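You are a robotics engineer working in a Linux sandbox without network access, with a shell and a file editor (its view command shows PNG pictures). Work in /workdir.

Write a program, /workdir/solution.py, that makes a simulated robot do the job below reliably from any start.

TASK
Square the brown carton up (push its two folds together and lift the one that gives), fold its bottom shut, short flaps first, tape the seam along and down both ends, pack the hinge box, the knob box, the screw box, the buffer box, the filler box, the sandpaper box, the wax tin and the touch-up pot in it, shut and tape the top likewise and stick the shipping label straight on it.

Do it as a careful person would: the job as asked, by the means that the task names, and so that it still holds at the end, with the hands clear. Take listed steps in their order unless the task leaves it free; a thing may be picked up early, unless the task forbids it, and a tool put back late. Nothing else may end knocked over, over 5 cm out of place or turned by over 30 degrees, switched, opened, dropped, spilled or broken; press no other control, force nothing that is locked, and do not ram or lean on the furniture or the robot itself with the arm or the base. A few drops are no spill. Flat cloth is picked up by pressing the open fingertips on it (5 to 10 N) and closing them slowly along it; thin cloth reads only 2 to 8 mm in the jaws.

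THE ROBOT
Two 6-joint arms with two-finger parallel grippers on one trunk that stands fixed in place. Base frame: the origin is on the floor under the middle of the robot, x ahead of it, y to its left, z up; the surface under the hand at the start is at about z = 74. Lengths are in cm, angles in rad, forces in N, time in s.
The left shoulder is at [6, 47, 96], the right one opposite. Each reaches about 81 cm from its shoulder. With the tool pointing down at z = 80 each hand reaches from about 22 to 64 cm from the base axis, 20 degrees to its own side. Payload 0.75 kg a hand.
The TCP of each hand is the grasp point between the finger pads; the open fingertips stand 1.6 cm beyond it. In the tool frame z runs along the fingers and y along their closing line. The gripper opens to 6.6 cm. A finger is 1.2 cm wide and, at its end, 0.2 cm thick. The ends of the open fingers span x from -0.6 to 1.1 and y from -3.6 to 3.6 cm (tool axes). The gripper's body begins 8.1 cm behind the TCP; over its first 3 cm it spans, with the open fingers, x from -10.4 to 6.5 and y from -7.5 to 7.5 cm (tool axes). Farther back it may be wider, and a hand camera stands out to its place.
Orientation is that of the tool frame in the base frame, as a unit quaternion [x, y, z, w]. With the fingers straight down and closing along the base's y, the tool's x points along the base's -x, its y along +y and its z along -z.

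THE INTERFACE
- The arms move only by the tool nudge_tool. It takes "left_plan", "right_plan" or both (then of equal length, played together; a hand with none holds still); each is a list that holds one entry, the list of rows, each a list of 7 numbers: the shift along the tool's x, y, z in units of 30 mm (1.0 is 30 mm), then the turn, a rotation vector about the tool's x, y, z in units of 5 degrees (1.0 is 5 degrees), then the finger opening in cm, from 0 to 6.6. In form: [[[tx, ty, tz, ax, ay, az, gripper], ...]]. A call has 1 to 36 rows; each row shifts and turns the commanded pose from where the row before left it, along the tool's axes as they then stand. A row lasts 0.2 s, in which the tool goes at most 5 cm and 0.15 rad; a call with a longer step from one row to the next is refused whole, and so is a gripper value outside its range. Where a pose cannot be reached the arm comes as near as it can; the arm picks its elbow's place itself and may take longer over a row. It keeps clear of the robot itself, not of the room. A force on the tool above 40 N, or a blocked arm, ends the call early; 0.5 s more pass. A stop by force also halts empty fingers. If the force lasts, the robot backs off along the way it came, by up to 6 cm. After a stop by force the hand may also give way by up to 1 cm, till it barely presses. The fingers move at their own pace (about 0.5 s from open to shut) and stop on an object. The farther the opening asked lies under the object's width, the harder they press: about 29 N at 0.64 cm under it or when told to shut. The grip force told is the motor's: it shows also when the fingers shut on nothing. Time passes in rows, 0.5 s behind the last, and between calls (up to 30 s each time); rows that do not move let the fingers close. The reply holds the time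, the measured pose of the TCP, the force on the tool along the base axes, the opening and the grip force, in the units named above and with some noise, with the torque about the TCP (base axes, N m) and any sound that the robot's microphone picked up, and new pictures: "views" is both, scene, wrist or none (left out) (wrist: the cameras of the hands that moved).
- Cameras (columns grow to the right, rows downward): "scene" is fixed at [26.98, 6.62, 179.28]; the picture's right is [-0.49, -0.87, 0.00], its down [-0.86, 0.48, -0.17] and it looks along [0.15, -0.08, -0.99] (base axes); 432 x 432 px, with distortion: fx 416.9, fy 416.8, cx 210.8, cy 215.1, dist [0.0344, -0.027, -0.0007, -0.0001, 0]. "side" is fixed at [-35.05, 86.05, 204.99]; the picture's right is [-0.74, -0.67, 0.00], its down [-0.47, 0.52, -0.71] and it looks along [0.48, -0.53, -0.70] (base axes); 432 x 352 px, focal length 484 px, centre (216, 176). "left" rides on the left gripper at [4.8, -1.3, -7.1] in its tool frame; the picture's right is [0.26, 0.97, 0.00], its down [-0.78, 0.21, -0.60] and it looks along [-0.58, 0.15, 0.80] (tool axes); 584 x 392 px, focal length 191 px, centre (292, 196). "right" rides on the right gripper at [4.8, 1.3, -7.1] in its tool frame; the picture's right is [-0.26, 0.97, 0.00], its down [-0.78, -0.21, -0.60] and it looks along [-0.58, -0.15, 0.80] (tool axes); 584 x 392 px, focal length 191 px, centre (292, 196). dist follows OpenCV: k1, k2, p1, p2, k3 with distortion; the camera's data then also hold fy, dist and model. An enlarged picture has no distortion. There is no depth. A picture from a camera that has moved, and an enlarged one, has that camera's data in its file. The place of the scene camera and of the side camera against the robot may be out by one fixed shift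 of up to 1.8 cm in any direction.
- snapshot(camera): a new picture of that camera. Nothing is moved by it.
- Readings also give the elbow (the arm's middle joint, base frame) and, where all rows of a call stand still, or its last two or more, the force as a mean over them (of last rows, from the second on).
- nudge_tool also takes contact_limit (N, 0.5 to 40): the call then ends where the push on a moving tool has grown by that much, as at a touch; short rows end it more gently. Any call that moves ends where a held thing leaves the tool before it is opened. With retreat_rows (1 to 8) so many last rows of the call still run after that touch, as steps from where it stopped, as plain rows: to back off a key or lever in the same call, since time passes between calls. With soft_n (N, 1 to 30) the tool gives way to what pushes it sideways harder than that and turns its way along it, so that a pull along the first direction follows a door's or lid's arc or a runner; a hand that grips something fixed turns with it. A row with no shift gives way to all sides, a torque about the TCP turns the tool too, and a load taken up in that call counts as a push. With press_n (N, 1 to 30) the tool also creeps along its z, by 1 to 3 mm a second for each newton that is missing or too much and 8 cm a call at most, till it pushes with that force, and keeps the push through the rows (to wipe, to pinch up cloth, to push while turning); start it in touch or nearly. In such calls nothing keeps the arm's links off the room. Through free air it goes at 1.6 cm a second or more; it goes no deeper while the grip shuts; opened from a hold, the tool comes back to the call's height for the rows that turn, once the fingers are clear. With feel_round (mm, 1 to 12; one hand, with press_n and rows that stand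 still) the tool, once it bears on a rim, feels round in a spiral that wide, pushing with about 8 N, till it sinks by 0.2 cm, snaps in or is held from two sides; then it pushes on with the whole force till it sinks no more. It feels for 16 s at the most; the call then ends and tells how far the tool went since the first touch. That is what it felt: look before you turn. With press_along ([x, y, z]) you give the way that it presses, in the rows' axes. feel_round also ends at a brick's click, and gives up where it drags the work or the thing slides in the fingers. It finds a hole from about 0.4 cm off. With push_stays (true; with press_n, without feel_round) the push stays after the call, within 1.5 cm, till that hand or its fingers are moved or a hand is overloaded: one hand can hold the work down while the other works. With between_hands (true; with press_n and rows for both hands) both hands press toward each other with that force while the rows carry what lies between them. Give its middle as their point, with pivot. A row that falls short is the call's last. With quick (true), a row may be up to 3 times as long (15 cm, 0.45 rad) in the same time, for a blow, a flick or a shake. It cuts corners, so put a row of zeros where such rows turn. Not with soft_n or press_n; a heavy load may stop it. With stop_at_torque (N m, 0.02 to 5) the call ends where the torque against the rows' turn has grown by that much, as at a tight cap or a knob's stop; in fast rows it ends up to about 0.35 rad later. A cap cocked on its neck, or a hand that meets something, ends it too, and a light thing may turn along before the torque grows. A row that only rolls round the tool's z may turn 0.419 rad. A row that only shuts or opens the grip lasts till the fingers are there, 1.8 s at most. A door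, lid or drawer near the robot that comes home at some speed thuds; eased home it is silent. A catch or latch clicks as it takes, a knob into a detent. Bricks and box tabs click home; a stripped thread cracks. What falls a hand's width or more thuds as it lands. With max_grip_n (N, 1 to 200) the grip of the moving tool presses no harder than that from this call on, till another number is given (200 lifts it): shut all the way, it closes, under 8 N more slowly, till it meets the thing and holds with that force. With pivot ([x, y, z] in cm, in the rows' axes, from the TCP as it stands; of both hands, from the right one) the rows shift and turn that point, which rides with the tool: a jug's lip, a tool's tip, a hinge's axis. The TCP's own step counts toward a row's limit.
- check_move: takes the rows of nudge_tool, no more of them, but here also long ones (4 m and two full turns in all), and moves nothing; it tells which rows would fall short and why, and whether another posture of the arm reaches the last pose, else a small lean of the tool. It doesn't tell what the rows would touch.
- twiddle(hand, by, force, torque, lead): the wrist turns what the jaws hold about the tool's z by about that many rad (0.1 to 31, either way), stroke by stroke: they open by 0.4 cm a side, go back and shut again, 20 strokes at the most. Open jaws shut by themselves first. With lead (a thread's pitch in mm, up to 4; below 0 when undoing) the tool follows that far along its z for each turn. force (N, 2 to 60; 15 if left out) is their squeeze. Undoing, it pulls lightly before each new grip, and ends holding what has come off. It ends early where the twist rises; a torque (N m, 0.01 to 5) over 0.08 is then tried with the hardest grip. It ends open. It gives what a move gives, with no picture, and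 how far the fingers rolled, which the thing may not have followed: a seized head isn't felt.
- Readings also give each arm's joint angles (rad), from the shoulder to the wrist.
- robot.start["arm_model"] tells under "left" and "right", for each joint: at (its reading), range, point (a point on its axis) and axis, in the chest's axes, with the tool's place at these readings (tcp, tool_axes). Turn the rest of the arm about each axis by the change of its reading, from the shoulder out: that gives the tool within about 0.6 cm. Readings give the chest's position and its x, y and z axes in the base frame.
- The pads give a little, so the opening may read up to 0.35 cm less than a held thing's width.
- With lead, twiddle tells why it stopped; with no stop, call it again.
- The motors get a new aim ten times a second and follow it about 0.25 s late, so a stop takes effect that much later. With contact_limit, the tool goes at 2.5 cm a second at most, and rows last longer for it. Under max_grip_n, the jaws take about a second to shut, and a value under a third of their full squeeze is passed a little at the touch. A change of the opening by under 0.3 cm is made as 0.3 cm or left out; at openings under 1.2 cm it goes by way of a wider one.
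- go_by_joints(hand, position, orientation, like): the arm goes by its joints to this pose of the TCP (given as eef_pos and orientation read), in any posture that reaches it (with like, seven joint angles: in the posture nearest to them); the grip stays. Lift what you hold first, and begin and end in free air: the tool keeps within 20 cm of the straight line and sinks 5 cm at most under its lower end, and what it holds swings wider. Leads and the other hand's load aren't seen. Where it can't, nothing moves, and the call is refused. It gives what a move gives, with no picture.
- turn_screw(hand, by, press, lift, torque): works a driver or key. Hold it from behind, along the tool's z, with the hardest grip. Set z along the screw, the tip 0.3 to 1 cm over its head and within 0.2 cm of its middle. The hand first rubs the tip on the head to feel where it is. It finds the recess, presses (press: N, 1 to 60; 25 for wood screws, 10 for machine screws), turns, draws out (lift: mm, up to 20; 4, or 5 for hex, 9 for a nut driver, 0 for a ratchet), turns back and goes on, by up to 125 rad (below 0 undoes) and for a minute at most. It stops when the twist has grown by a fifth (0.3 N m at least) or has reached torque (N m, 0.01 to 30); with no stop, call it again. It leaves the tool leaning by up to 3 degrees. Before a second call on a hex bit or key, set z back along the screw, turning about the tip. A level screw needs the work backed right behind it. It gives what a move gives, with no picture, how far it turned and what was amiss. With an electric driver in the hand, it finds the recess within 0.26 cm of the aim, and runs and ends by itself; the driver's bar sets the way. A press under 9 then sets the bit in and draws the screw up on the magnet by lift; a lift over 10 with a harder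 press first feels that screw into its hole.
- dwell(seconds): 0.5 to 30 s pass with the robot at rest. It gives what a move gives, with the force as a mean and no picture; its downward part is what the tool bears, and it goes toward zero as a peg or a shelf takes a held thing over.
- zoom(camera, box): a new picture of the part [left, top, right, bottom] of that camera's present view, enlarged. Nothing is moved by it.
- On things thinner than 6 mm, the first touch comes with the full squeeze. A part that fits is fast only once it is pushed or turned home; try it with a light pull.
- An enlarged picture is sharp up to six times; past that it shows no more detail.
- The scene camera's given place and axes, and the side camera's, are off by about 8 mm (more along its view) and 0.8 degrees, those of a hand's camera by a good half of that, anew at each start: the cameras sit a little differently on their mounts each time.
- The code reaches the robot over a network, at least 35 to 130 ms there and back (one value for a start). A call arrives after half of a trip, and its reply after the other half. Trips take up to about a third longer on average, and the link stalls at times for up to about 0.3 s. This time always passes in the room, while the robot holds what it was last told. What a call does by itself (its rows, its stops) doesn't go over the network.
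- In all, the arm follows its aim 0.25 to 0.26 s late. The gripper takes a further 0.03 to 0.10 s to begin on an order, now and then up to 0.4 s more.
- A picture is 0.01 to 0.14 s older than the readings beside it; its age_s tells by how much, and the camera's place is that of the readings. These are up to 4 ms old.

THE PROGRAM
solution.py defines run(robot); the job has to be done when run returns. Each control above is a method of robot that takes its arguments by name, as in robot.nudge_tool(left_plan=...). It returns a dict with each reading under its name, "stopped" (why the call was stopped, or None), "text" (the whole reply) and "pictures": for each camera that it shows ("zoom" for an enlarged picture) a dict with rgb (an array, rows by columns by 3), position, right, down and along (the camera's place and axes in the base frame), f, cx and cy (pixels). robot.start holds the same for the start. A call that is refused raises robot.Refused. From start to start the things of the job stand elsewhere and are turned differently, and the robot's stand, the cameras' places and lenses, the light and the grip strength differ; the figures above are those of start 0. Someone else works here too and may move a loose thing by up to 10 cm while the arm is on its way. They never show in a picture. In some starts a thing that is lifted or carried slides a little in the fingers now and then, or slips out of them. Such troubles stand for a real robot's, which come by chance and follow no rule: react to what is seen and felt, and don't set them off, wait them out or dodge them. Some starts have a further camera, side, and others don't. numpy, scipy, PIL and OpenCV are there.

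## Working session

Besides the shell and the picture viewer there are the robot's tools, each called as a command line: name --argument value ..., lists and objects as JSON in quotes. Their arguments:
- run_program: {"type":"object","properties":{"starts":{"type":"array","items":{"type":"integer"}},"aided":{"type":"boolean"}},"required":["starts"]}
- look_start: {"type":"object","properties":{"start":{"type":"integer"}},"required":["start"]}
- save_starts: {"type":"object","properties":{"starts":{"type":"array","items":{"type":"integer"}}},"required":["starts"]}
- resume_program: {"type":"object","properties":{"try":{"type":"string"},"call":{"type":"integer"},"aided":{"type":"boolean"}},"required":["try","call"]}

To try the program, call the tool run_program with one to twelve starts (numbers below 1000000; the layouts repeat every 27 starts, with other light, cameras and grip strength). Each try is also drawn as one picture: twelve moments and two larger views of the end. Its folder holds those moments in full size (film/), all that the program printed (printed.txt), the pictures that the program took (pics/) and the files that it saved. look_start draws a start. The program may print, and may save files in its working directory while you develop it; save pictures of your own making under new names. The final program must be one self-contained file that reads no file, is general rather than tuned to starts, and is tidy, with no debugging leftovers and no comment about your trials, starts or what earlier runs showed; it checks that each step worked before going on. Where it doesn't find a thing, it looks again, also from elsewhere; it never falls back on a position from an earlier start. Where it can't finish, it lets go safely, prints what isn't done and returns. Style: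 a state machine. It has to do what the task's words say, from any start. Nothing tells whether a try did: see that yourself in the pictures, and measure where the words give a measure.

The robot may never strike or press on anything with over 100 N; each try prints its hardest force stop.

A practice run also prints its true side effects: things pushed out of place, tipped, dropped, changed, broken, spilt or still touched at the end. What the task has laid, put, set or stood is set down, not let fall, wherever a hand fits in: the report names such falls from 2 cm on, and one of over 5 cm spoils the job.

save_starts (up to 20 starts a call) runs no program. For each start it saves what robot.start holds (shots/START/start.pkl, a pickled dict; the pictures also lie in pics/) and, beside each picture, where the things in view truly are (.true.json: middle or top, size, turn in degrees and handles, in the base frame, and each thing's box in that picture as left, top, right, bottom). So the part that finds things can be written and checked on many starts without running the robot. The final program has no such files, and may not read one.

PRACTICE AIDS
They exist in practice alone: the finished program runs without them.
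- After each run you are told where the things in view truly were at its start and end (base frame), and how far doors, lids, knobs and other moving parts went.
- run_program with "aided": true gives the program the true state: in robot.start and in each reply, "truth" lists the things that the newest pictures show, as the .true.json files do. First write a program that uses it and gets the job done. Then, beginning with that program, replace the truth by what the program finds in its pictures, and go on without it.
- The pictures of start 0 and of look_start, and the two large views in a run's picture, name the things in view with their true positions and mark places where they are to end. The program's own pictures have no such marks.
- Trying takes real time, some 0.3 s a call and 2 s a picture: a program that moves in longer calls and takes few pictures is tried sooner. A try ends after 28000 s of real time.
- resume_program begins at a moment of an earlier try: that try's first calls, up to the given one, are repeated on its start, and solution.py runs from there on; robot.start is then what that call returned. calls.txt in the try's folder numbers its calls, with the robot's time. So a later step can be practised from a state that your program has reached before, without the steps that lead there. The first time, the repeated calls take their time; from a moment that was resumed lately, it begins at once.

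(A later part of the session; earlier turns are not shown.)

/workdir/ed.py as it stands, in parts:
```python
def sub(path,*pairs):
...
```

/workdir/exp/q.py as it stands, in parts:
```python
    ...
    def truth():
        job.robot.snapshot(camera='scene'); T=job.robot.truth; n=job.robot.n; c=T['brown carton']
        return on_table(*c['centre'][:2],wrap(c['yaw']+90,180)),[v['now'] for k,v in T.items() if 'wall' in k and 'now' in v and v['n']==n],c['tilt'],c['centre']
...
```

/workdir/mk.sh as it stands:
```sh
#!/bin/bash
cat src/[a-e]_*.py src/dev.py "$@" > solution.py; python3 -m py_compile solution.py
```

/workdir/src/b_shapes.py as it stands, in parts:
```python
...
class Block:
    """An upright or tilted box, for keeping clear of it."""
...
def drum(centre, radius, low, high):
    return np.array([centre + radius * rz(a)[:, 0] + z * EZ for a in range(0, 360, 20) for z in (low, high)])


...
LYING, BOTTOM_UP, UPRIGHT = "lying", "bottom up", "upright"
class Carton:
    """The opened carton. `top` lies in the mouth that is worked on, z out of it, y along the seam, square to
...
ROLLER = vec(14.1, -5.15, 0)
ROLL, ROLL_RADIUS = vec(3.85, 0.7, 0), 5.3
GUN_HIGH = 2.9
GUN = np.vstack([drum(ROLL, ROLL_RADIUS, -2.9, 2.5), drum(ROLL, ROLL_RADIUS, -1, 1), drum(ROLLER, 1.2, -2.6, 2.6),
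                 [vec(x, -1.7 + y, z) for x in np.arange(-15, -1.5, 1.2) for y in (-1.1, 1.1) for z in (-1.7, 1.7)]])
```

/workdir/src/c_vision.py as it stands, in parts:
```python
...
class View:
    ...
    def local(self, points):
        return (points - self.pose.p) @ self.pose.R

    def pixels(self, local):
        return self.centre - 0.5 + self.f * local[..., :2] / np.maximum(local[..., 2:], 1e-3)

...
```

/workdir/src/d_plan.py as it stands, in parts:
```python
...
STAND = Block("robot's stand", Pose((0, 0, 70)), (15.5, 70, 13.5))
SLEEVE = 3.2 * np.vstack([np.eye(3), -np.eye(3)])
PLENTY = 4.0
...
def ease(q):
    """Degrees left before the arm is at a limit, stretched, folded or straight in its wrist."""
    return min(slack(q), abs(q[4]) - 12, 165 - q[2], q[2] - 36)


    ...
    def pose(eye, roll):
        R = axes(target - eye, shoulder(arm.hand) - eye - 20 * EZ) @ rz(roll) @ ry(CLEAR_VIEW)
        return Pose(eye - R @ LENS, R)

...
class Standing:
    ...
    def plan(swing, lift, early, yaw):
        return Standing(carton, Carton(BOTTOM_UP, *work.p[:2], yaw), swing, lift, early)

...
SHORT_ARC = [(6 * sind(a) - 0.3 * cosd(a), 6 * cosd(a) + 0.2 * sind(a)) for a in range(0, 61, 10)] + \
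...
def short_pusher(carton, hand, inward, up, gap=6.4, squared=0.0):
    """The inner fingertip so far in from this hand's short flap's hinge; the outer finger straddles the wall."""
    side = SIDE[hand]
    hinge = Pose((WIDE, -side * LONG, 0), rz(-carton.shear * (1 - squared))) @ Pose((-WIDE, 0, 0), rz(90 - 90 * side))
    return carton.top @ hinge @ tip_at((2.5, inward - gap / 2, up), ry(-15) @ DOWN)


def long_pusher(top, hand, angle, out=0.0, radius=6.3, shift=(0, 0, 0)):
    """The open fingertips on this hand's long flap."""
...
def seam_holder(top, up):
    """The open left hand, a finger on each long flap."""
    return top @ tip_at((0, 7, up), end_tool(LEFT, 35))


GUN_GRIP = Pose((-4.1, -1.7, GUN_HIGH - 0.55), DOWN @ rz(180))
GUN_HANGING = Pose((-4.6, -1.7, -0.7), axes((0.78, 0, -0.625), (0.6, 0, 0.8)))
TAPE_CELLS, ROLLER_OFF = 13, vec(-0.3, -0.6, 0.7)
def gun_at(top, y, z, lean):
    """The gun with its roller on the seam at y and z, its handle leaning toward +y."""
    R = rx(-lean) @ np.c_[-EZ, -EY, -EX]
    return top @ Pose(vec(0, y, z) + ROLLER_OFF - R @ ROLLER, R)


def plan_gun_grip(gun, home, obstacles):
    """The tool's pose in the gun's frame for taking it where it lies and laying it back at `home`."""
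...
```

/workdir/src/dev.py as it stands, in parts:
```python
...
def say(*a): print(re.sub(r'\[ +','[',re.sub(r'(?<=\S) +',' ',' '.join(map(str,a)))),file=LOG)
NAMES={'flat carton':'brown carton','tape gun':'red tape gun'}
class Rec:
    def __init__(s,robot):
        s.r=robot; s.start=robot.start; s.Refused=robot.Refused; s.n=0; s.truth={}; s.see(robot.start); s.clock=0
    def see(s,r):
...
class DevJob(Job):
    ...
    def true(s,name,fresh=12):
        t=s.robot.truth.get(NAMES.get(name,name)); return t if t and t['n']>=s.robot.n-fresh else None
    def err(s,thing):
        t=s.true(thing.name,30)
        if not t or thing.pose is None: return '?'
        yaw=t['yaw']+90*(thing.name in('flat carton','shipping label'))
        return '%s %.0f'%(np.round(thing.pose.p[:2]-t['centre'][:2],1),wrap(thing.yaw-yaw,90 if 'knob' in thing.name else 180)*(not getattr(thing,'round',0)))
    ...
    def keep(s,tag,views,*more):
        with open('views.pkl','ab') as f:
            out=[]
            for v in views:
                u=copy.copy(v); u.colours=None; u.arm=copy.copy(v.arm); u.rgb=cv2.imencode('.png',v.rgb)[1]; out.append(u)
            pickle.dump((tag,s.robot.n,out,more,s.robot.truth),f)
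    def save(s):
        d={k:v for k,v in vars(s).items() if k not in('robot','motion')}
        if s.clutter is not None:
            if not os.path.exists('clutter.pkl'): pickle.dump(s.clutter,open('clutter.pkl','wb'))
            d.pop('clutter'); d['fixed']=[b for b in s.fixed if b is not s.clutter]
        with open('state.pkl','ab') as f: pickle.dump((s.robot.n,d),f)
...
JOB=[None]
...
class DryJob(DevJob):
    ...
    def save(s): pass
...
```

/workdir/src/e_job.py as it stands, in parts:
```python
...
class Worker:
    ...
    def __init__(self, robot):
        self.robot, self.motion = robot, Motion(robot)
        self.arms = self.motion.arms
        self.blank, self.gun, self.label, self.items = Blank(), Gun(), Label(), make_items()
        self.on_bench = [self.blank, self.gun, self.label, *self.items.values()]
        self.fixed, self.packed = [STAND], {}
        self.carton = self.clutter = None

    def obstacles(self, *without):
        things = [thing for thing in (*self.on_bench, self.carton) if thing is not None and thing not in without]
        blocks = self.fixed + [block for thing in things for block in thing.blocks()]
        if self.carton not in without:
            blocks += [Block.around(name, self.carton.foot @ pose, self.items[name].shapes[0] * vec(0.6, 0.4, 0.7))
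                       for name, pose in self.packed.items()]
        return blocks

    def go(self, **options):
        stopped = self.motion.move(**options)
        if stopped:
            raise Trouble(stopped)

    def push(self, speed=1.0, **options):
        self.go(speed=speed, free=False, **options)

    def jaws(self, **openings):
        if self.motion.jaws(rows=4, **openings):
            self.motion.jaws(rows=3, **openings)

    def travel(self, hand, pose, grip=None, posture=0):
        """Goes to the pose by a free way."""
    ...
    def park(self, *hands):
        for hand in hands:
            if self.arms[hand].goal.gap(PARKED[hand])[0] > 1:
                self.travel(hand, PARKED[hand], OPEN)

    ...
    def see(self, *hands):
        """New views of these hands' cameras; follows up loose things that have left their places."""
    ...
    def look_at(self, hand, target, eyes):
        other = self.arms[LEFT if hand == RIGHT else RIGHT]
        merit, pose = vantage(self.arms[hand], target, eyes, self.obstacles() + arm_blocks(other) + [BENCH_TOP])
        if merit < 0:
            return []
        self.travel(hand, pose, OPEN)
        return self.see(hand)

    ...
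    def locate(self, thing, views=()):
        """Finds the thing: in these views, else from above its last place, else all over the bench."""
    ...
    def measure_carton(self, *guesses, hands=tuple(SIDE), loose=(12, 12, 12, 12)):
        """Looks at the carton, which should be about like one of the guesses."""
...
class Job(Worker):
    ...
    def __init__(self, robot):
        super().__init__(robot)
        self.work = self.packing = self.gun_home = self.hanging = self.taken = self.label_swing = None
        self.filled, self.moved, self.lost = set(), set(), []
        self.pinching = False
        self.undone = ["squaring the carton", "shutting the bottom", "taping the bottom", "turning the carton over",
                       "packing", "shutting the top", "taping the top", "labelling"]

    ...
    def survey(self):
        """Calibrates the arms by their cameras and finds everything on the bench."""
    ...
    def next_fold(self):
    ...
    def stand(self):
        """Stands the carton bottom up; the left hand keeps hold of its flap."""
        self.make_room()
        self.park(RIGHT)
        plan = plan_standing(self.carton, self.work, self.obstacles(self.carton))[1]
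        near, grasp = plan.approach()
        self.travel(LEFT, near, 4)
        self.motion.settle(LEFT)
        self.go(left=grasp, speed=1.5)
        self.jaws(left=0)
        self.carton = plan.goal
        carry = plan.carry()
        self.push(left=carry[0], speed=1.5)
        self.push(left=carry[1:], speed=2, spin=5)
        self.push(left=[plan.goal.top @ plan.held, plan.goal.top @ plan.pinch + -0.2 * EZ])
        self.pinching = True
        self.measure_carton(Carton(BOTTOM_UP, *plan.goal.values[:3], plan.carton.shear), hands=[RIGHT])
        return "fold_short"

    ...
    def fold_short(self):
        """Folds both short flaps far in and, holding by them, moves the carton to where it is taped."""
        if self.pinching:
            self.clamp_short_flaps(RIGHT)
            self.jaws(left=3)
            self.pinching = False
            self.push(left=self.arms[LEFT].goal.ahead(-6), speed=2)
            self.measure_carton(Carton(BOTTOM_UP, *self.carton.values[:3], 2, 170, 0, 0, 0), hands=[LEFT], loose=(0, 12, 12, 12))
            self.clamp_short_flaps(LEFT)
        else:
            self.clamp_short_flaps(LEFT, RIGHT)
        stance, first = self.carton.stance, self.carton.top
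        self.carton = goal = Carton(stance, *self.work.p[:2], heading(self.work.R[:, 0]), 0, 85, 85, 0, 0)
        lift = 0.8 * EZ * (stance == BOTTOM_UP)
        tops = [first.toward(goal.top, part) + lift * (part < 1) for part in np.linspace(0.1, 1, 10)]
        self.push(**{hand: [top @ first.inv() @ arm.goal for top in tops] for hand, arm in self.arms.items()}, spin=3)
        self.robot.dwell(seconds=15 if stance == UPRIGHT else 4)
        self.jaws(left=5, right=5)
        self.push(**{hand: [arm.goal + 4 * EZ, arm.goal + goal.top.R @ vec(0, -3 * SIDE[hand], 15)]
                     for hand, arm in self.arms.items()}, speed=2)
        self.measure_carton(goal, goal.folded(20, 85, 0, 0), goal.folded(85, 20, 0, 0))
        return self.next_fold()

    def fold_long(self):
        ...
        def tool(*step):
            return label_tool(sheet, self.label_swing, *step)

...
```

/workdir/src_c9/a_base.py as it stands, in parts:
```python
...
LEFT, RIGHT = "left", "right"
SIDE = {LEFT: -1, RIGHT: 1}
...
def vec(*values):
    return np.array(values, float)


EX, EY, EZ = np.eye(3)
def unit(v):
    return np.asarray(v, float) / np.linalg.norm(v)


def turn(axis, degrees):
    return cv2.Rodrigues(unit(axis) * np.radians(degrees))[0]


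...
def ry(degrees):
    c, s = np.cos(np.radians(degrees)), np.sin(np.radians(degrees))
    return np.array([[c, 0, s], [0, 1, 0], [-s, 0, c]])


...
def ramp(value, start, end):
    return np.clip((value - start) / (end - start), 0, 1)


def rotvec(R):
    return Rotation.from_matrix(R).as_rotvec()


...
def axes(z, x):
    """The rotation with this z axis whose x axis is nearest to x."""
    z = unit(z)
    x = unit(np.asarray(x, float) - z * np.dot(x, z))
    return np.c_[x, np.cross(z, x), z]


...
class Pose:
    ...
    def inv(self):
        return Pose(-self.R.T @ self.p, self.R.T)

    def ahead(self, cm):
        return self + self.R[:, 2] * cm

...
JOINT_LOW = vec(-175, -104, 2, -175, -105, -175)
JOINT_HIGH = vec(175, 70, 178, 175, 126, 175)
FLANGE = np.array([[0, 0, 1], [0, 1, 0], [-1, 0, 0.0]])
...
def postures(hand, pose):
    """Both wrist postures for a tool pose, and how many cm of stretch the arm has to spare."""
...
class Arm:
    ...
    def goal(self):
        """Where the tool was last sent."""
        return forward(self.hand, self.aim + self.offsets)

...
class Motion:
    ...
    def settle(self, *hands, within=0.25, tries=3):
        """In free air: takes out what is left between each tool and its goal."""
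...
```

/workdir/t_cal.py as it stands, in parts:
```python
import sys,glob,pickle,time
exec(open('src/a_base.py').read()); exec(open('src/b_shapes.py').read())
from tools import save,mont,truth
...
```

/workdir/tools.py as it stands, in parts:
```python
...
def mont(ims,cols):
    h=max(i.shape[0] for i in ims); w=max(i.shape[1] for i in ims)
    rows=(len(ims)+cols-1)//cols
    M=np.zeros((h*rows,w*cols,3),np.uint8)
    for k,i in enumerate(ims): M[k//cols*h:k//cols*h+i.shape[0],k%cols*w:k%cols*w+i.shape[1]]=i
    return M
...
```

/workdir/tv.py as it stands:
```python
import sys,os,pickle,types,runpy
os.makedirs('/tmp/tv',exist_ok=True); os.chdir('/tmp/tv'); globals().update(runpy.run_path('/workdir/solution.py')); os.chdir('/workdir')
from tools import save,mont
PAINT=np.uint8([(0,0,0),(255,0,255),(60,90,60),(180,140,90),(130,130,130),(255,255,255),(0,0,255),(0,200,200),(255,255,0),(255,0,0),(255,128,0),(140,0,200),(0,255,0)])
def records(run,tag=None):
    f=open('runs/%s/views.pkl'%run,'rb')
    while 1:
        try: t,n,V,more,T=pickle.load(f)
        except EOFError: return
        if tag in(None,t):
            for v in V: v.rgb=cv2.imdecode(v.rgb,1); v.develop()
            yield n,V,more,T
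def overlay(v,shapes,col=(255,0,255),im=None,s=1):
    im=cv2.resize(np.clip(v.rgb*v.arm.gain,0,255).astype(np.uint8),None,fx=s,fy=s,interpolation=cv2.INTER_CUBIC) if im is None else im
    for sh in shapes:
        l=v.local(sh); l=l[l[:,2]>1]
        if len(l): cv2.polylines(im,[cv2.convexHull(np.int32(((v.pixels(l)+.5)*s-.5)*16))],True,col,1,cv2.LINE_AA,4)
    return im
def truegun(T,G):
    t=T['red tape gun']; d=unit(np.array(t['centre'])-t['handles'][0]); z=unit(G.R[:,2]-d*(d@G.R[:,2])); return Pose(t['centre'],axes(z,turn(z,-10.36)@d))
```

```bash
cd /workdir; cat > /tmp/p1.py <<'E'
from ed import sub
sub('a_base.py','JOINT_HIGH = vec(175, 70','JOINT_HIGH = vec(109, 70')
sub('d_plan.py','''SLEEVE =''','''MAST = Block("robot's mast", Pose((-27, 0, 110)), (20, 25, 50))
SLEEVE =''')
sub('e_job.py','self.fixed, self.packed = [STAND], {}','self.fixed, self.packed = [STAND, MAST], {}')
sub('e_job.py','''        self.pinching = False
        self.undone''','''        self.undone''')
sub('e_job.py','''        self.pinching = False
        free =''','''        free =''')
sub('e_job.py','''"""Stands the carton bottom up; the left hand keeps hold of its flap."""''','''"""Stands the carton bottom up."""''')
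sub('e_job.py',('''        self.pinching = True
''','''        stance, first = self.carton.stance, self.carton.top
'''),'''        self.jaws(left=3)
        self.push(left=self.arms[LEFT].goal.ahead(-6), speed=2)
        self.measure_carton(Carton(BOTTOM_UP, *plan.goal.values[:3], plan.carton.shear))
        return self.next_fold()

    def fold_short(self):
        """Folds both short flaps far in and, holding by them, moves the carton to where it is taped."""
        carton = self.carton
        for hand in SIDE:
            self.travel(hand, short_pusher(carton, hand, -3, 15), 6.4)
        self.go(**{hand: short_pusher(carton, hand, -2.5, 6) for hand in SIDE})
        self.push(**{hand: [short_pusher(carton, hand, *step, squared=ramp(k, 0, 6) * (hand == RIGHT))
                            for k, step in enumerate(SHORT_ARC)] for hand in SIDE})
        for arm in self.arms.values():
            arm.grip = 4.5
        self.push(**{hand: short_pusher(carton, hand, 2.6, -4.3, 4.5, hand == RIGHT) for hand in SIDE})
        self.jaws(left=0, right=0)
        stance, first = carton.stance, carton.top
''')
E
cat ed.py; python3 /tmp/p1.py 2>&1 || (cp /tmp/p1.py p1.py; python3 p1.py); grep -n -A28 "def stand" src/e_job.py | tail -22; grep -n -B3 -A14 "self.jaws(left=0, right=0)" src/e_job.py
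```

```text
def sub(path,*pairs):
    s=open('/workdir/src/'+path).read()
    for a,b in zip(pairs[::2],pairs[1::2]):
        if isinstance(a,tuple):
            assert s.count(a[0])==1,(a[0],s.count(a[0])); i=s.index(a[0]); j=s.index(a[1],i+1) if a[1] else len(s); s=s[:i]+b+s[j:]
        else:
            assert s.count(a)==1,(a,s.count(a)); s=s.replace(a,b)
    open('/workdir/src/'+path,'w').write(s)
385-        self.motion.settle(LEFT)
386-        self.go(left=grasp, speed=1.5)
387-        self.jaws(left=0)
388-        self.carton = plan.goal
389-        carry = plan.carry()
390-        self.push(left=carry[0], speed=1.5)
391-        self.push(left=carry[1:], speed=2, spin=5)
392-        self.push(left=[plan.goal.top @ plan.held, plan.goal.top @ plan.pinch + -0.2 * EZ])
393-        self.jaws(left=3)
394-        self.push(left=self.arms[LEFT].goal.ahead(-6), speed=2)
395-        self.measure_carton(Carton(BOTTOM_UP, *plan.goal.values[:3], plan.carton.shear))
396-        return self.next_fold()
397-
398-    def fold_short(self):
399-        """Folds both short flaps far in and, holding by them, moves the carton to where it is taped."""
400-        carton = self.carton
401-        for hand in SIDE:
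402-            self.travel(hand, short_pusher(carton, hand, -3, 15), 6.4)
403-        self.go(**{hand: short_pusher(carton, hand, -2.5, 6) for hand in SIDE})
404-        self.push(**{hand: [short_pusher(carton, hand, *step, squared=ramp(k, 0, 6) * (hand == RIGHT))
405-                            for k, step in enumerate(SHORT_ARC)] for hand in SIDE})
406-        for arm in self.arms.values():
406-        for arm in self.arms.values():
407-            arm.grip = 4.5
408-        self.push(**{hand: short_pusher(carton, hand, 2.6, -4.3, 4.5, hand == RIGHT) for hand in SIDE})
409:        self.jaws(left=0, right=0)
410-        stance, first = carton.stance, carton.top
411-        stance, first = self.carton.stance, self.carton.top
412-        self.carton = goal = Carton(stance, *self.work.p[:2], heading(self.work.R[:, 0]), 0, 85, 85, 0, 0)
413-        lift = 0.8 * EZ * (stance == BOTTOM_UP)
414-        tops = [first.toward(goal.top, part) + lift * (part < 1) for part in np.linspace(0.1, 1, 10)]
415-        self.push(**{hand: [top @ first.inv() @ arm.goal for top in tops] for hand, arm in self.arms.items()}, spin=3)
416-        self.robot.dwell(seconds=15 if stance == UPRIGHT else 4)
417-        self.jaws(left=5, right=5)
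418-        self.push(**{hand: [arm.goal + 4 * EZ, arm.goal + goal.top.R @ vec(0, -3 * SIDE[hand], 15)]
419-                     for hand, arm in self.arms.items()}, speed=2)
420-        self.measure_carton(goal, goal.folded(20, 85, 0, 0), goal.folded(85, 20, 0, 0))
421-        return self.next_fold()
422-
423-    def fold_long(self):
```

```bash
cd /workdir; sed -i '411d' src/e_job.py; cat > exp/x4.py <<'E'

def run(robot):
    s=JOB[0]=DevJob(robot); s.survey(); arm=s.arms[RIGHT]
    errs=[np.r_[i.pose.p[:2]-s.robot.truth[i.name]['centre'][:2]] for i in s.items.values() if i.name in s.robot.truth]
    say('COMMON',np.mean(errs,0),s.err(s.blank))
    s.carton=Carton(BOTTOM_UP,*s.work.p[:2],55,0,90,90,50,50); top=s.carton.top
    planned=s.gun.pose; grip=plan_gun_grip(planned,s.gun_home,s.obstacles(s.gun))
    s.park(LEFT); s.travel(RIGHT,planned@grip+13*EZ,5); s.locate(s.gun,s.see(RIGHT))
    grasp=s.gun.pose@grip; s.travel(RIGHT,grasp+6*EZ,5); s.motion.settle(RIGHT); s.go(right=grasp,speed=1.2)
    def TR(tag,V=None):
        V=V or s.see(RIGHT); t=s.true('tape gun',3); tool=arm.pose
        G=tool@GUN_HANGING.inv(); d=unit(np.array(t['centre'])-t['handles'][0]); z=unit(G.R[:,2]-d*(d@G.R[:,2])); T=Pose(t['centre'],axes(z,turn(z,-10.36)@d))
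        h=T.inv()@tool; say('TRUE',tag,'hang',h.p,np.degrees(rotvec(h.R@GUN_HANGING.R.T)),'grip',s.motion.reply['right_gripper_force'],'roller nominal-true',(G@ROLLER-T@ROLLER)@top.R)
        s.keep('gun',V,s.gun,tool,top,tag)
    s.motion.jaws(rows=7,right=0,max_grip_n=14); s.on_bench.remove(s.gun); arm.load=GUN_HANGING.inv()@GUN
    s.push(right=[grasp+s.gun.pose.R@vec(-4,0,up) for up in (12,18)],speed=1.2); TR('lifted')
    s.robot.dwell(seconds=1.5); TR('dwelt')
    s.motion.jaws(rows=4,right=0,max_grip_n=200); TR('tight')
    for name,step in (('high',(-16,10,-20)),('near',(-16,-3,-40)),('mid',(0,8,-10)),('far',(15,0,58))):
        goal=gun_at(top,*step)@GUN_HANGING
        if name in('high','near'): s.travel(RIGHT,goal)
        else: s.push(right=[gun_at(top,step[0]-3,8,step[2]/2)@GUN_HANGING,goal],speed=2)
        s.motion.settle(RIGHT); V=s.see(RIGHT)
        if name=='high':
            target=arm.pose@GUN_HANGING.inv()@((ROLL+ROLLER)/2)
            for eyes in ([(-8,26,z) for z in (0,6)],[(0,26,z) for z in (0,6)],[(22,12,z) for z in (0,6)]):
                V+=s.look_at(LEFT,target,[target+top.R@e for e in eyes])
            s.park(LEFT); V[0]=s.see(RIGHT)[0]
        TR(name,V); say('Q',arm.q)
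E
./mk.sh exp/x4.py
```

```text
(no output)
```

run_program --starts '[29,31,44,47]' --aided true

```text
start 29: the program crashed; ended at 88 s after 41 calls; force stops 2, the hardest at 40 N; side effects: kit gun is still touched; picture: runs/086_start29/film.png
truly, at the start (base frame, cm): brown carton middle [41.0, -3.5, 74.2], turned -90.0 degrees; hinge box middle [37.1, 13.9, 75.8], turned -92.0 degrees; brown carton inside top [36.5, -3.5, 82.8], turned -90.0 degrees; knob box middle [27.5, 25.7, 76.0], turned 158.0 degrees; screw box middle [65.2, 21.4, 75.4], turned -83.0 degrees; buffer box middle [35.7, 29.5, 75.1], turned -169.0 degrees; filler box middle [52.3, 16.1, 75.1], turned -78.0 degrees; sandpaper box middle [47.8, 30.5, 75.2], turned -45.0 degrees; wax tin middle [61.5, -5.5, 75.3], turned -15.0 degrees; touch-up pot middle [36.5, 22.1, 76.0], turned -11.0 degrees; shipping label middle [65.5, -28.0, 81.5], turned -90.0 degrees; end rail middle [39.0, 42.5, 84.3], turned -90.0 degrees; middle rail middle [45.5, 42.5, 84.3], turned -90.0 degrees; end rail middle [52.0, 42.5, 84.3], turned -90.0 degrees; pin hinge middle [30.5, 39.7, 76.0], turned -90.0 degrees; rail rack middle [45.5, 42.5, 75.4], turned -90.0 degrees
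truly, at the end (base frame, cm): brown carton middle [41.0, -3.5, 74.2], turned -90.0 degrees; hinge box middle [37.1, 13.9, 75.8], turned -92.0 degrees; brown carton inside top [36.5, -3.5, 82.8], turned -90.0 degrees; knob box middle [27.5, 25.7, 76.0], turned 158.0 degrees; screw box middle [65.2, 21.4, 75.4], turned -83.0 degrees; buffer box middle [35.7, 29.5, 75.1], turned -169.0 degrees; filler box middle [52.3, 16.1, 75.1], turned -78.0 degrees; sandpaper box middle [47.8, 30.5, 75.2], turned -45.0 degrees; wax tin middle [61.5, -5.5, 75.3], turned -15.0 degrees; touch-up pot middle [36.5, 22.1, 76.0], turned -11.0 degrees; shipping label middle [65.5, -28.0, 81.5], turned -90.0 degrees; red tape gun middle [57.6, -25.0, 89.5], turned 157.0 degrees; label feeder middle [68.1, -28.0, 77.7], turned -90.0 degrees; brown carton back top flap middle [50.4, -20.5, 75.2], turned to 0.0 degrees (shut 90.0, open 0.0); brown carton back wall middle [41.0, -20.5, 75.2], turned to 178.0 degrees (shut 90.0, open 0.0); brown carton front top flap middle [50.4, -3.5, 74.2], turned to 0.0 degrees (shut 90.0, open 0.0)
truly, parts that move: brown carton back bottom flap turns from 90 (shut) to 0 (open) degrees: 0 at the start, 0 to 0 on the way, 0 at the end; brown carton back wall turns from 90 (shut) to 0 (open) degrees: 178 at the start, 178 to 178 on the way, 178 at the end; brown carton front bottom flap turns from 90 (shut) to 0 (open) degrees: 0 at the start, 0 to 0 on the way, 0 at the end; brown carton left bottom flap turns from 90 (shut) to 0 (open) degrees: 0 at the start, 0 to 0 on the way, 0 at the end; brown carton left wall turns from 90 (shut) to 0 (open) degrees: 2 at the start, 2 to 2 on the way, 2 at the end; brown carton right top flap turns from 90 (shut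) to 0 (open) degrees: -0 at the start, -0 to -0 on the way, -0 at the end; brown carton back top flap turns from 90 (shut) to 0 (open) degrees: 0 at the start, 0 to 0 on the way, 0 at the end; brown carton left top flap turns from 90 (shut) to 0 (open) degrees: 0 at the start, 0 to 0 on the way, 0 at the end
Traceback (most recent call last):
  File "solution.py", line 2464, in run
    else: s.push(right=[gun_at(top,step[0]-3,8,step[2]/2)@GUN_HANGING,goal],speed=2)
          ~~~~~~^^^^^^^^^^^^^^^^^^^^^^^^^^^^^^^^^^^^^^^^^^^^^^^^^^^^^^^^^^^^^^^^^^^^
  File "solution.py", line 1516, in push
    self.go(speed=speed, free=False, **options)
    ~~~~~~~^^^^^^^^^^^^^^^^^^^^^^^^^^^^^^^^^^^^
  File "solution.py", line 1513, in go
    raise Trouble(stopped)
devmod.Trouble: stopped in row 3 (right hand): the force on the tool passed its limit at 40 N (the readings are from after the stop); the commanded pose is now the measured one

start 31: the program ran to its end; ended at 95 s after 46 calls; force stops 0; side effects: kit gun is still touched; picture: runs/086_start31/film.png
truly, at the start (base frame, cm): brown carton middle [35.8, -15.6, 74.2], turned -90.0 degrees; hinge box middle [34.7, 16.6, 75.8], turned 121.0 degrees; brown carton inside top [31.3, -15.6, 82.8], turned -90.0 degrees; knob box middle [33.5, 3.8, 76.0], turned -55.0 degrees; screw box middle [57.4, -5.9, 75.4], turned -35.0 degrees; buffer box middle [39.5, 24.7, 75.1], turned -2.0 degrees; filler box middle [57.6, -20.7, 75.1], turned 94.0 degrees; sandpaper box middle [48.0, 22.0, 75.2], turned 88.0 degrees; wax tin middle [46.1, 8.0, 75.3], turned -178.0 degrees; touch-up pot middle [54.6, 13.8, 76.0], turned -63.0 degrees; shipping label middle [70.9, -40.3, 81.5], turned -99.0 degrees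; brown carton left wall middle [35.8, -12.1, 74.9], turned to 2.0 degrees (shut 90.0, open 0.0); brown carton back wall middle [35.8, -32.6, 75.2], turned to 178.0 degrees (shut 90.0, open 0.0); brown carton front top flap middle [45.2, -15.6, 74.2], turned to 0.0 degrees (shut 90.0, open 0.0); brown carton left top flap middle [44.8, -12.1, 74.9], turned to 0.0 degrees (shut 90.0, open 0.0); brown carton front bottom flap middle [26.4, -15.6, 74.2], turned to 0.0 degrees (shut 90.0, open 0.0)
truly, at the end (base frame, cm): brown carton middle [35.8, -15.6, 74.2], turned -90.0 degrees; hinge box middle [34.7, 16.6, 75.8], turned 121.0 degrees; brown carton inside top [31.3, -15.6, 82.8], turned -90.0 degrees; knob box middle [33.5, 3.8, 76.0], turned -55.0 degrees; screw box middle [57.4, -5.9, 75.4], turned -35.0 degrees; buffer box middle [39.5, 24.7, 75.1], turned -2.0 degrees; filler box middle [57.6, -20.7, 75.1], turned 94.0 degrees; sandpaper box middle [48.0, 22.0, 75.2], turned 88.0 degrees; wax tin middle [46.1, 8.0, 75.3], turned -178.0 degrees; touch-up pot middle [54.6, 13.8, 76.0], turned -63.0 degrees; shipping label middle [70.9, -40.3, 81.5], turned -99.0 degrees; red tape gun middle [15.5, 4.1, 105.2], turned -41.0 degrees; end rail middle [39.0, 32.5, 84.3], turned -90.0 degrees; middle rail middle [45.5, 32.5, 84.3], turned -90.0 degrees; pin hinge middle [30.5, 29.7, 76.0], turned -90.0 degrees; pin hinge middle [30.5, 37.3, 76.0], turned -90.0 degrees
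truly, parts that move: brown carton left wall turns from 90 (shut) to 0 (open) degrees: 2 at the start, 2 to 2 on the way, 2 at the end; brown carton back wall turns from 90 (shut) to 0 (open) degrees: 178 at the start, 178 to 178 on the way, 178 at the end; brown carton front top flap turns from 90 (shut) to 0 (open) degrees: 0 at the start, 0 to 0 on the way, 0 at the end; brown carton left top flap turns from 90 (shut) to 0 (open) degrees: 0 at the start, 0 to 0 on the way, 0 at the end; brown carton front bottom flap turns from 90 (shut) to 0 (open) degrees: 0 at the start, 0 to 0 on the way, 0 at the end; brown carton left bottom flap turns from 90 (shut) to 0 (open) degrees: 0 at the start, 0 to 0 on the way, 0 at the end; brown carton right wall turns from 90 (shut) to 0 (open) degrees: 2 at the start, 2 to 2 on the way, 2 at the end; brown carton back top flap turns from 90 (shut) to 0 (open) degrees: 0 at the start, 0 to 0 on the way, 0 at the end

start 44: the program crashed; ended at 86 s after 39 calls; force stops 1, the hardest at 40 N; side effects: kit gun is still touched; picture: runs/086_start44/film.png
truly, at the start (base frame, cm): brown carton middle [38.6, -13.6, 74.2], turned -91.0 degrees; hinge box middle [41.4, 4.9, 75.8], turned 141.0 degrees; brown carton inside top [34.2, -13.5, 82.8], turned -91.0 degrees; knob box middle [34.0, 20.0, 76.0], turned 112.0 degrees; screw box middle [59.9, 10.5, 75.4], turned 141.0 degrees; buffer box middle [63.6, -7.7, 75.1], turned -90.0 degrees; filler box middle [58.9, -24.7, 75.1], turned -16.0 degrees; sandpaper box middle [42.6, 22.3, 75.2], turned 98.0 degrees; wax tin middle [51.0, 4.1, 75.3], turned -122.0 degrees; touch-up pot middle [32.3, 5.7, 76.0], turned -158.0 degrees; shipping label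 middle [75.3, -38.0, 81.5], turned -70.0 degrees; end rail middle [39.0, 32.5, 84.3], turned -90.0 degrees; middle rail middle [45.5, 32.5, 84.3], turned -90.0 degrees; pin hinge middle [30.5, 29.7, 76.0], turned -90.0 degrees; brown carton left bottom flap middle [29.7, -9.9, 74.9], turned to 0.0 degrees (shut 90.0, open 0.0); brown carton front bottom flap middle [29.3, -13.4, 74.2], turned to 0.0 degrees (shut 90.0, open 0.0)
truly, at the end (base frame, cm): brown carton middle [38.6, -13.6, 74.2], turned -91.0 degrees; hinge box middle [41.4, 4.9, 75.8], turned 141.0 degrees; brown carton inside top [34.2, -13.5, 82.8], turned -91.0 degrees; knob box middle [34.0, 20.0, 76.0], turned 112.0 degrees; screw box middle [59.9, 10.5, 75.4], turned 141.0 degrees; buffer box middle [63.6, -7.7, 75.1], turned -90.0 degrees; filler box middle [58.9, -24.7, 75.1], turned -16.0 degrees; sandpaper box middle [42.6, 22.3, 75.2], turned 98.0 degrees; wax tin middle [51.0, 4.1, 75.3], turned -122.0 degrees; touch-up pot middle [32.3, 5.7, 76.0], turned -158.0 degrees; shipping label middle [75.3, -38.0, 81.5], turned -70.0 degrees; red tape gun middle [56.5, -24.4, 94.2], turned 156.0 degrees; brown carton back top flap middle [47.6, -30.8, 75.2], turned to 0.0 degrees (shut 90.0, open 0.0); brown carton front top flap middle [48.0, -13.9, 74.2], turned to 0.0 degrees (shut 90.0, open 0.0); brown carton right top flap middle [47.1, -34.3, 74.5], turned to -0.0 degrees (shut 90.0, open 0.0); end rail middle [39.0, 32.5, 84.3], turned -90.0 degrees
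truly, parts that move: brown carton left bottom flap turns from 90 (shut) to 0 (open) degrees: 0 at the start, 0 to 0 on the way, 0 at the end; brown carton front bottom flap turns from 90 (shut) to 0 (open) degrees: 0 at the start, 0 to 0 on the way, 0 at the end; brown carton left wall turns from 90 (shut) to 0 (open) degrees: 2 at the start, 2 to 2 on the way, 2 at the end; brown carton right wall turns from 90 (shut) to 0 (open) degrees: 2 at the start, 2 to 2 on the way, 2 at the end; brown carton back wall turns from 90 (shut) to 0 (open) degrees: 178 at the start, 178 to 178 on the way, 178 at the end; brown carton back top flap turns from 90 (shut) to 0 (open) degrees: 0 at the start, 0 to 0 on the way, 0 at the end; brown carton right top flap turns from 90 (shut) to 0 (open) degrees: -0 at the start, -0 to -0 on the way, -0 at the end; brown carton left top flap turns from 90 (shut) to 0 (open) degrees: 0 at the start, 0 to 0 on the way, 0 at the end
Traceback (most recent call last):
  File "solution.py", line 2464, in run
    else: s.push(right=[gun_at(top,step[0]-3,8,step[2]/2)@GUN_HANGING,goal],speed=2)
          ~~~~~~^^^^^^^^^^^^^^^^^^^^^^^^^^^^^^^^^^^^^^^^^^^^^^^^^^^^^^^^^^^^^^^^^^^^
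  File "solution.py", line 1516, in push
    self.go(speed=speed, free=False, **options)
    ~~~~~~~^^^^^^^^^^^^^^^^^^^^^^^^^^^^^^^^^^^^
  File "solution.py", line 1513, in go
    raise Trouble(stopped)
devmod.Trouble: stopped in row 4 (right hand): the force on the tool passed its limit at 40 N (the readings are from after the stop); the commanded pose is now the measured one

start 47: the program crashed; ended at 75 s after 39 calls; force stops 1, the hardest at 40 N; side effects: kit gun is still touched; picture: runs/086_start47/film.png
truly, at the start (base frame, cm): brown carton middle [50.9, -4.2, 74.2], turned -92.0 degrees; hinge box middle [36.2, 17.1, 75.8], turned -97.0 degrees; brown carton inside top [46.4, -4.0, 82.8], turned -92.0 degrees; knob box middle [29.5, 28.4, 76.0], turned 119.0 degrees; screw box middle [45.9, 24.8, 75.4], turned -104.0 degrees; buffer box middle [29.4, 2.6, 75.1], turned -45.0 degrees; filler box middle [45.3, 12.4, 75.1], turned 8.0 degrees; sandpaper box middle [53.2, 28.4, 75.2], turned -94.0 degrees; wax tin middle [63.0, 23.6, 75.3], turned -58.0 degrees; touch-up pot middle [55.3, 17.7, 76.0], turned 18.0 degrees; shipping label middle [72.2, -26.4, 81.5], turned -120.0 degrees; brown carton front bottom flap middle [41.5, -3.9, 74.2], turned to 0.0 degrees (shut 90.0, open 0.0); brown carton left bottom flap middle [42.0, -0.4, 74.9], turned to 0.0 degrees (shut 90.0, open 0.0); end rail middle [39.0, 42.5, 84.3], turned -90.0 degrees; middle rail middle [45.5, 42.5, 84.3], turned -90.0 degrees; brown carton back bottom flap middle [40.9, -20.8, 75.2], turned to 0.0 degrees (shut 90.0, open 0.0)
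truly, at the end (base frame, cm): brown carton middle [50.9, -4.2, 74.2], turned -92.0 degrees; hinge box middle [36.2, 17.1, 75.8], turned -97.0 degrees; brown carton inside top [46.4, -4.0, 82.8], turned -92.0 degrees; knob box middle [29.5, 28.4, 76.0], turned 119.0 degrees; screw box middle [45.9, 24.8, 75.4], turned -104.0 degrees; buffer box middle [29.4, 2.6, 75.1], turned -45.0 degrees; filler box middle [45.3, 12.4, 75.1], turned 8.0 degrees; sandpaper box middle [53.2, 28.4, 75.2], turned -94.0 degrees; wax tin middle [63.0, 23.6, 75.3], turned -58.0 degrees; touch-up pot middle [55.3, 17.7, 76.0], turned 18.0 degrees; shipping label middle [72.2, -26.4, 81.5], turned -120.0 degrees; red tape gun middle [57.0, -25.2, 93.1], turned 157.0 degrees; brown carton back top flap middle [59.7, -21.5, 75.2], turned to 0.0 degrees (shut 90.0, open 0.0); brown carton back wall middle [50.3, -21.2, 75.2], turned to 178.0 degrees (shut 90.0, open 0.0); label feeder middle [74.5, -27.7, 77.7], turned -120.0 degrees; brown carton right wall middle [50.2, -24.7, 74.5], turned to 2.0 degrees (shut 90.0, open 0.0)
truly, parts that move: brown carton front bottom flap turns from 90 (shut) to 0 (open) degrees: 0 at the start, 0 to 0 on the way, 0 at the end; brown carton left bottom flap turns from 90 (shut) to 0 (open) degrees: 0 at the start, 0 to 0 on the way, 0 at the end; brown carton back bottom flap turns from 90 (shut) to 0 (open) degrees: 0 at the start, 0 to 0 on the way, 0 at the end; brown carton right bottom flap turns from 90 (shut) to 0 (open) degrees: -0 at the start, -0 to -0 on the way, -0 at the end; brown carton right wall turns from 90 (shut) to 0 (open) degrees: 2 at the start, 2 to 2 on the way, 2 at the end; brown carton back top flap turns from 90 (shut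) to 0 (open) degrees: 0 at the start, 0 to 0 on the way, 0 at the end; brown carton back wall turns from 90 (shut) to 0 (open) degrees: 178 at the start, 178 to 178 on the way, 178 at the end; brown carton left wall turns from 90 (shut) to 0 (open) degrees: 2 at the start, 2 to 2 on the way, 2 at the end
Traceback (most recent call last):
  File "solution.py", line 2464, in run
    else: s.push(right=[gun_at(top,step[0]-3,8,step[2]/2)@GUN_HANGING,goal],speed=2)
          ~~~~~~^^^^^^^^^^^^^^^^^^^^^^^^^^^^^^^^^^^^^^^^^^^^^^^^^^^^^^^^^^^^^^^^^^^^
  File "solution.py", line 1516, in push
    self.go(speed=speed, free=False, **options)
    ~~~~~~~^^^^^^^^^^^^^^^^^^^^^^^^^^^^^^^^^^^^
  File "solution.py", line 1513, in go
    raise Trouble(stopped)
devmod.Trouble: stopped in row 4 (right hand): the force on the tool passed its limit at 40 N (the readings are from after the stop); the commanded pose is now the measured one
```

```bash
cd /workdir; for d in runs/086*; do echo $d; grep -E "^TRUE|^COMMON|NOTE|WARN|^Q" $d/log.txt | cut -c1-200; tail -3 $d/printed.txt; done
```

```text
runs/086_start29
COMMON [0.09 -0.26] [0. -0.5] 0
TRUE lifted hang [-4.99 -2.2 -1.26] [-0.5 2.83 0.66] grip 14.0 roller nominal-true [-1.13 0.75 -0.69]
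TRUE dwelt hang [-4.98 -2.19 -1.4 ] [-0.5 2.83 0.66] grip 14.0 roller nominal-true [-1.19 0.84 -0.79]
TRUE tight hang [-5.07 -2.14 -1.21] [-0.48 2.72 0.58] grip 32.5 roller nominal-true [-1.1 0.77 -0.57]
  WARN run:2463 right slack -17 at 22/23 q=[13. 41. 11. 39. 103. -18.]
TRUE high hang [-5.22 -1.17 -0.82] [-0.57 3.14 0.1 ] grip 32.8 roller nominal-true [1.14 -0.73 0.29]
Q [12.77 40.29 15.81 39.21 100.68 -18.87]
  WARN run:2463 right slack -12 at 0/4 q=[11. 44. 16. 43. 101. -20.]
  NOTE 39 settle:382 stopped in row 2 (right hand): the force on the tool passed its limit at 40 N (the readings are from after the stop); the commanded pose is now the measured one
TRUE near hang [-5.17 -1.28 -0.72] [-0.57 3.08 -0.24] grip 32.3 roller nominal-true [1.02 -0.61 0.12]
Q [5.38 53.99 30.42 53.36 93.69 -29.18]
  NOTE 41 run:2464 stopped in row 3 (right hand): the force on the tool passed its limit at 40 N (the readings are from after the stop); the commanded pose is now the measured one
  File "solution.py", line 1513, in go
    raise Trouble(stopped)
devmod.Trouble: stopped in row 3 (right hand): the force on the tool passed its limit at 40 N (the readings are from after the stop); the commanded pose is now the measured one
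runs/086_start31
COMMON [-0.19 0.07] [0. -0.5] 1
TRUE lifted hang [-4.98 -1.69 -1.42] [-0.86 4.93 0.82] grip 13.9 roller nominal-true [-1.28 1.44 -1.3 ]
TRUE dwelt hang [-4.92 -1.65 -1.48] [-0.91 5.03 0.27] grip 13.9 roller nominal-true [-1.41 1.37 -1.38]
TRUE tight hang [-4.98 -1.68 -1.38] [-0.81 4.5 0.29] grip 33.1 roller nominal-true [-1.31 1.24 -1.15]
  WARN run:2463 right slack -17 at 21/22 q=[13. 41. 11. 39. 103. -17.]
TRUE high hang [-5.06 -1.88 -1.57] [-0.83 4.59 0.2 ] grip 32.6 roller nominal-true [2.35 -0.01 0.27]
Q [12.83 40.56 12.02 39.41 102.85 -17.35]
  WARN run:2463 right slack -12 at 0/5 q=[11. 43. 16. 42. 101. -20.]
TRUE near hang [-5.05 -1.81 -1.58] [-0.78 4.32 0.23] grip 32.7 roller nominal-true [2.27 -0.16 0.22]
Q [5.44 49.55 34.2 53.39 92.25 -31.16]
TRUE mid hang [-4.98 -1.93 -1.53] [-0.81 4.59 0.79] grip 33.0 roller nominal-true [2.3 -0.1 0.13]
Q [37.53 7.84 63.93 19.24 73.28 -13.62]
TRUE far hang [-5.16 -2.19 -1.32] [-0.86 5.01 1.17] grip 32.3 roller nominal-true [2.25 0.31 0.09]
Q [102.62 41.13 49.09 -65.1 93.56 22.99]
runs/086_start44
COMMON [0.78 0.13] [0.9 -0.3] 0
TRUE lifted hang [-4.43 -2.09 -0.87] [-0.57 3.23 0.57] grip 14.4 roller nominal-true [-0.68 0.4 -0.94]
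TRUE dwelt hang [-4.42 -2.07 -1.01] [-0.57 3.23 0.57] grip 14.4 roller nominal-true [-0.73 0.48 -1.04]
TRUE tight hang [-4.47 -2.09 -0.85] [-0.57 3.16 0.39] grip 31.0 roller nominal-true [-0.72 0.35 -0.88]
  WARN run:2463 right slack -17 at 22/23 q=[13. 41. 11. 39. 103. -18.]
TRUE high hang [-5.44 -1.09 -1.35] [-0.79 4.18 -0.64] grip 30.8 roller nominal-true [2.03 -0.67 0.47]
Q [12.69 38.19 17.95 39.11 101.74 -18.17]
  WARN run:2463 right slack -12 at 0/4 q=[11. 44. 16. 43. 101. -20.]
TRUE near hang [-5.51 -1.22 -1.44] [-0.67 3.55 -0.54] grip 30.5 roller nominal-true [1.9 -0.77 0.44]
Q [5.47 51.88 29.46 53.77 93.72 -28.99]
  NOTE 39 run:2464 stopped in row 4 (right hand): the force on the tool passed its limit at 40 N (the readings are from after the stop); the commanded pose is now the measured one
  File "solution.py", line 1513, in go
    raise Trouble(stopped)
devmod.Trouble: stopped in row 4 (right hand): the force on the tool passed its limit at 40 N (the readings are from after the stop); the commanded pose is now the measured one
runs/086_start47
COMMON [0.09 0.2 ] [-0.1 -0. ] 0
TRUE lifted hang [-5. -1.59 -1.17] [-0.71 3.86 -0.14] grip 13.8 roller nominal-true [-0.58 1.41 -0.82]
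TRUE dwelt hang [-4.93 -1.6 -1.34] [-0.79 4.25 -0.22] grip 13.8 roller nominal-true [-0.69 1.55 -1.08]
TRUE tight hang [-5.04 -1.58 -1.18] [-0.75 4.09 -0.18] grip 32.6 roller nominal-true [-0.63 1.49 -0.86]
  WARN run:2463 right slack -17 at 19/20 q=[13. 41. 11. 39. 103. -18.]
TRUE high hang [-5.33 -1.45 -1.63] [-0.78 4.12 -0.72] grip 32.5 roller nominal-true [2.29 -0.27 0.48]
Q [12.75 38.14 21. 38.8 99.47 -20.02]
  WARN run:2463 right slack -12 at 0/4 q=[11. 44. 16. 43. 101. -20.]
TRUE near hang [-5.38 -1.64 -1.69] [-0.68 3.66 -0.36] grip 32.6 roller nominal-true [2.19 -0.39 0.55]
Q [5.48 51.14 29.71 53.58 93.74 -28.96]
  NOTE 39 run:2464 stopped in row 4 (right hand): the force on the tool passed its limit at 40 N (the readings are from after the stop); the commanded pose is now the measured one
  File "solution.py", line 1513, in go
    raise Trouble(stopped)
devmod.Trouble: stopped in row 4 (right hand): the force on the tool passed its limit at 40 N (the readings are from after the stop); the commanded pose is now the measured one
```

```bash
cd /workdir; python3 - <<'E'
from ed import sub
sub('d_plan.py','GUN_HANGING = Pose((-4.6, -1.7, -0.7), axes((0.78, 0, -0.625), (0.6, 0, 0.8)))','GUN_HANGING = Pose((-5.1, -1.7, -1.35), axes((0.735, 0, -0.68), EX))')
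E
./mk.sh; cat > t_reach.py <<'E'
from tv import *
print(ry(4)@unit((0.78,0,-0.625)))
for st in (BOTTOM_UP,UPRIGHT):
  for x,y in ((35.3,-8),(38.3,-8)):
    for yaw in (45,50,55,60,65):
        top=Carton(st,x,y,yaw).top; o=[]
        for step in ((-15,-4.2,-40),(-15,-4.2,-30),(-15,-4.2,-20),(-14.5,3.3,-20),(-14.5,3.3,-10),(0,1,-8),(11.5,2.5,25),(15,2.5,50),(14.5,-.7,58),(13,-4.2,58),(13,-4.2,30)):
            q=postures(RIGHT,gun_at(top,*step)@GUN_HANGING)[0][0]; o.append('%3.0f/%2.0f'%(q[0],q[2]))
        fl=[min(ease(postures(h,long_pusher(top,h,a))[0][0]) for a in (0,30,60,95)) for h in SIDE]
        print(st[:3],x,yaw,' '.join(o),np.round(fl),round(ease(postures(LEFT,seam_holder(top,-1.8))[0][0])))
E
python3 t_reach.py
cat > t_gun.py <<'E'
from tv import *
import glob
ims=[]
for d in sorted(glob.glob('runs/086*')):
    for n,V,(gun,tool,top,tag),T in records(d[5:],'gun'):
        if tag!='high': continue
        TG=truegun(T,tool@GUN_HANGING.inv()); Q=TG@Pose(-GUN_HIGH*EZ); sh=(*gun.shapes,drum(ROLLER,1.2,.4,5.4))
        for v in V[1:]:
            im=overlay(v,[Q@s for s in sh],(0,255,0),None,2); u,w=(v.pixels(v.local(TG@vec(6,-1,0)))*2).astype(int)
            ims.append(im[max(w-170,0):w+170,max(u-170,0):u+170])
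save('a',mont(ims,6)); print(len(ims))
E
python3 t_gun.py
```

```text
[ 0.73  0.   -0.68]
bot 35.3 45   2/75   6/79  12/83  12/70  19/73  42/88  84/56  97/11  98/11  97/27  88/63 [-25.  17.] 22
bot 35.3 50   4/62   8/69  12/75  13/61  19/66  40/86  84/64  98/32 100/36  99/50  89/72 [-25.  16.] 26
bot 35.3 55   6/47   9/57  13/66  14/49  19/58  39/83  84/71 100/52 102/56 101/65  89/80 [ 0. 16.] 30
bot 35.3 60   8/11  11/41  15/55  15/33  20/48  38/81  84/78 102/65 104/69 103/77  90/87 [11. 17.] 34
bot 35.3 65  10/11  13/11  16/40  16/11  21/33  37/78  84/83 104/76 106/80 105/87  90/93 [20. 19.] 33
bot 38.3 45   2/63   6/69  11/75  11/60  18/65  39/82  80/54  94/11  95/11  94/30  84/63 [-25.  18.] 22
bot 38.3 50   4/48   7/57  12/65  12/48  18/56  38/80  80/63  95/35  97/40  96/52  85/72 [-25.  17.] 26
bot 38.3 55   6/15   9/41  13/54  13/30  18/45  36/77  80/70  97/54  99/58  98/67  85/79 [-25.  18.] 30
bot 38.3 60   8/11  10/11  14/38  14/11  19/28  35/74  80/77  98/67 101/71 100/79  86/87 [-5. 19.] 34
bot 38.3 65  10/11  12/11  15/11  15/11  19/11  34/70  79/82 100/78 103/83 101/89  85/93 [ 8. 21.] 36
upr 35.3 45   2/82   6/88  12/94  12/86  19/90  42/102  84/74  97/32  98/23  97/40  88/76 [-25.   3.] 11
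upr 35.3 50   4/70   8/79  12/86  13/78  19/83  40/100  84/81  98/52 100/50  99/58  89/84 [1. 1.] 16
upr 35.3 55   6/57   9/68  13/78  14/69  19/76  39/98  84/87 100/66 102/65 101/71  89/91 [12.  1.] 20
upr 35.3 60   8/39  11/55  15/68  15/58  20/69  38/95  84/93 102/77 104/77 103/82  90/98 [19.  2.] 25
upr 35.3 65  10/11  13/38  16/57  16/45  21/60  37/92  84/98 104/87 106/88 105/92  90/104 [23.  5.] 30
upr 38.3 45   2/71   6/79  11/86  11/77  18/82  39/97  80/73  94/34  95/28  94/43  84/75 [-25.   3.] 11
upr 38.3 50   4/58   7/68  12/77  12/68  18/75  38/95  80/80  95/54  97/52  96/60  85/83 [-25.   2.] 15
upr 38.3 55   6/39   9/55  13/67  13/57  18/67  36/92  80/86  97/68  99/67  98/73  85/90 [-5.  3.] 19
upr 38.3 60   8/11  10/37  14/56  14/43  19/58  35/89  80/92  98/79 101/79 100/84  86/97 [9. 5.] 24
upr 38.3 65  10/11  12/11  15/41  15/11  19/47  34/86  79/97 100/89 103/90 101/94  85/104 [18.  8.] 29
12
```

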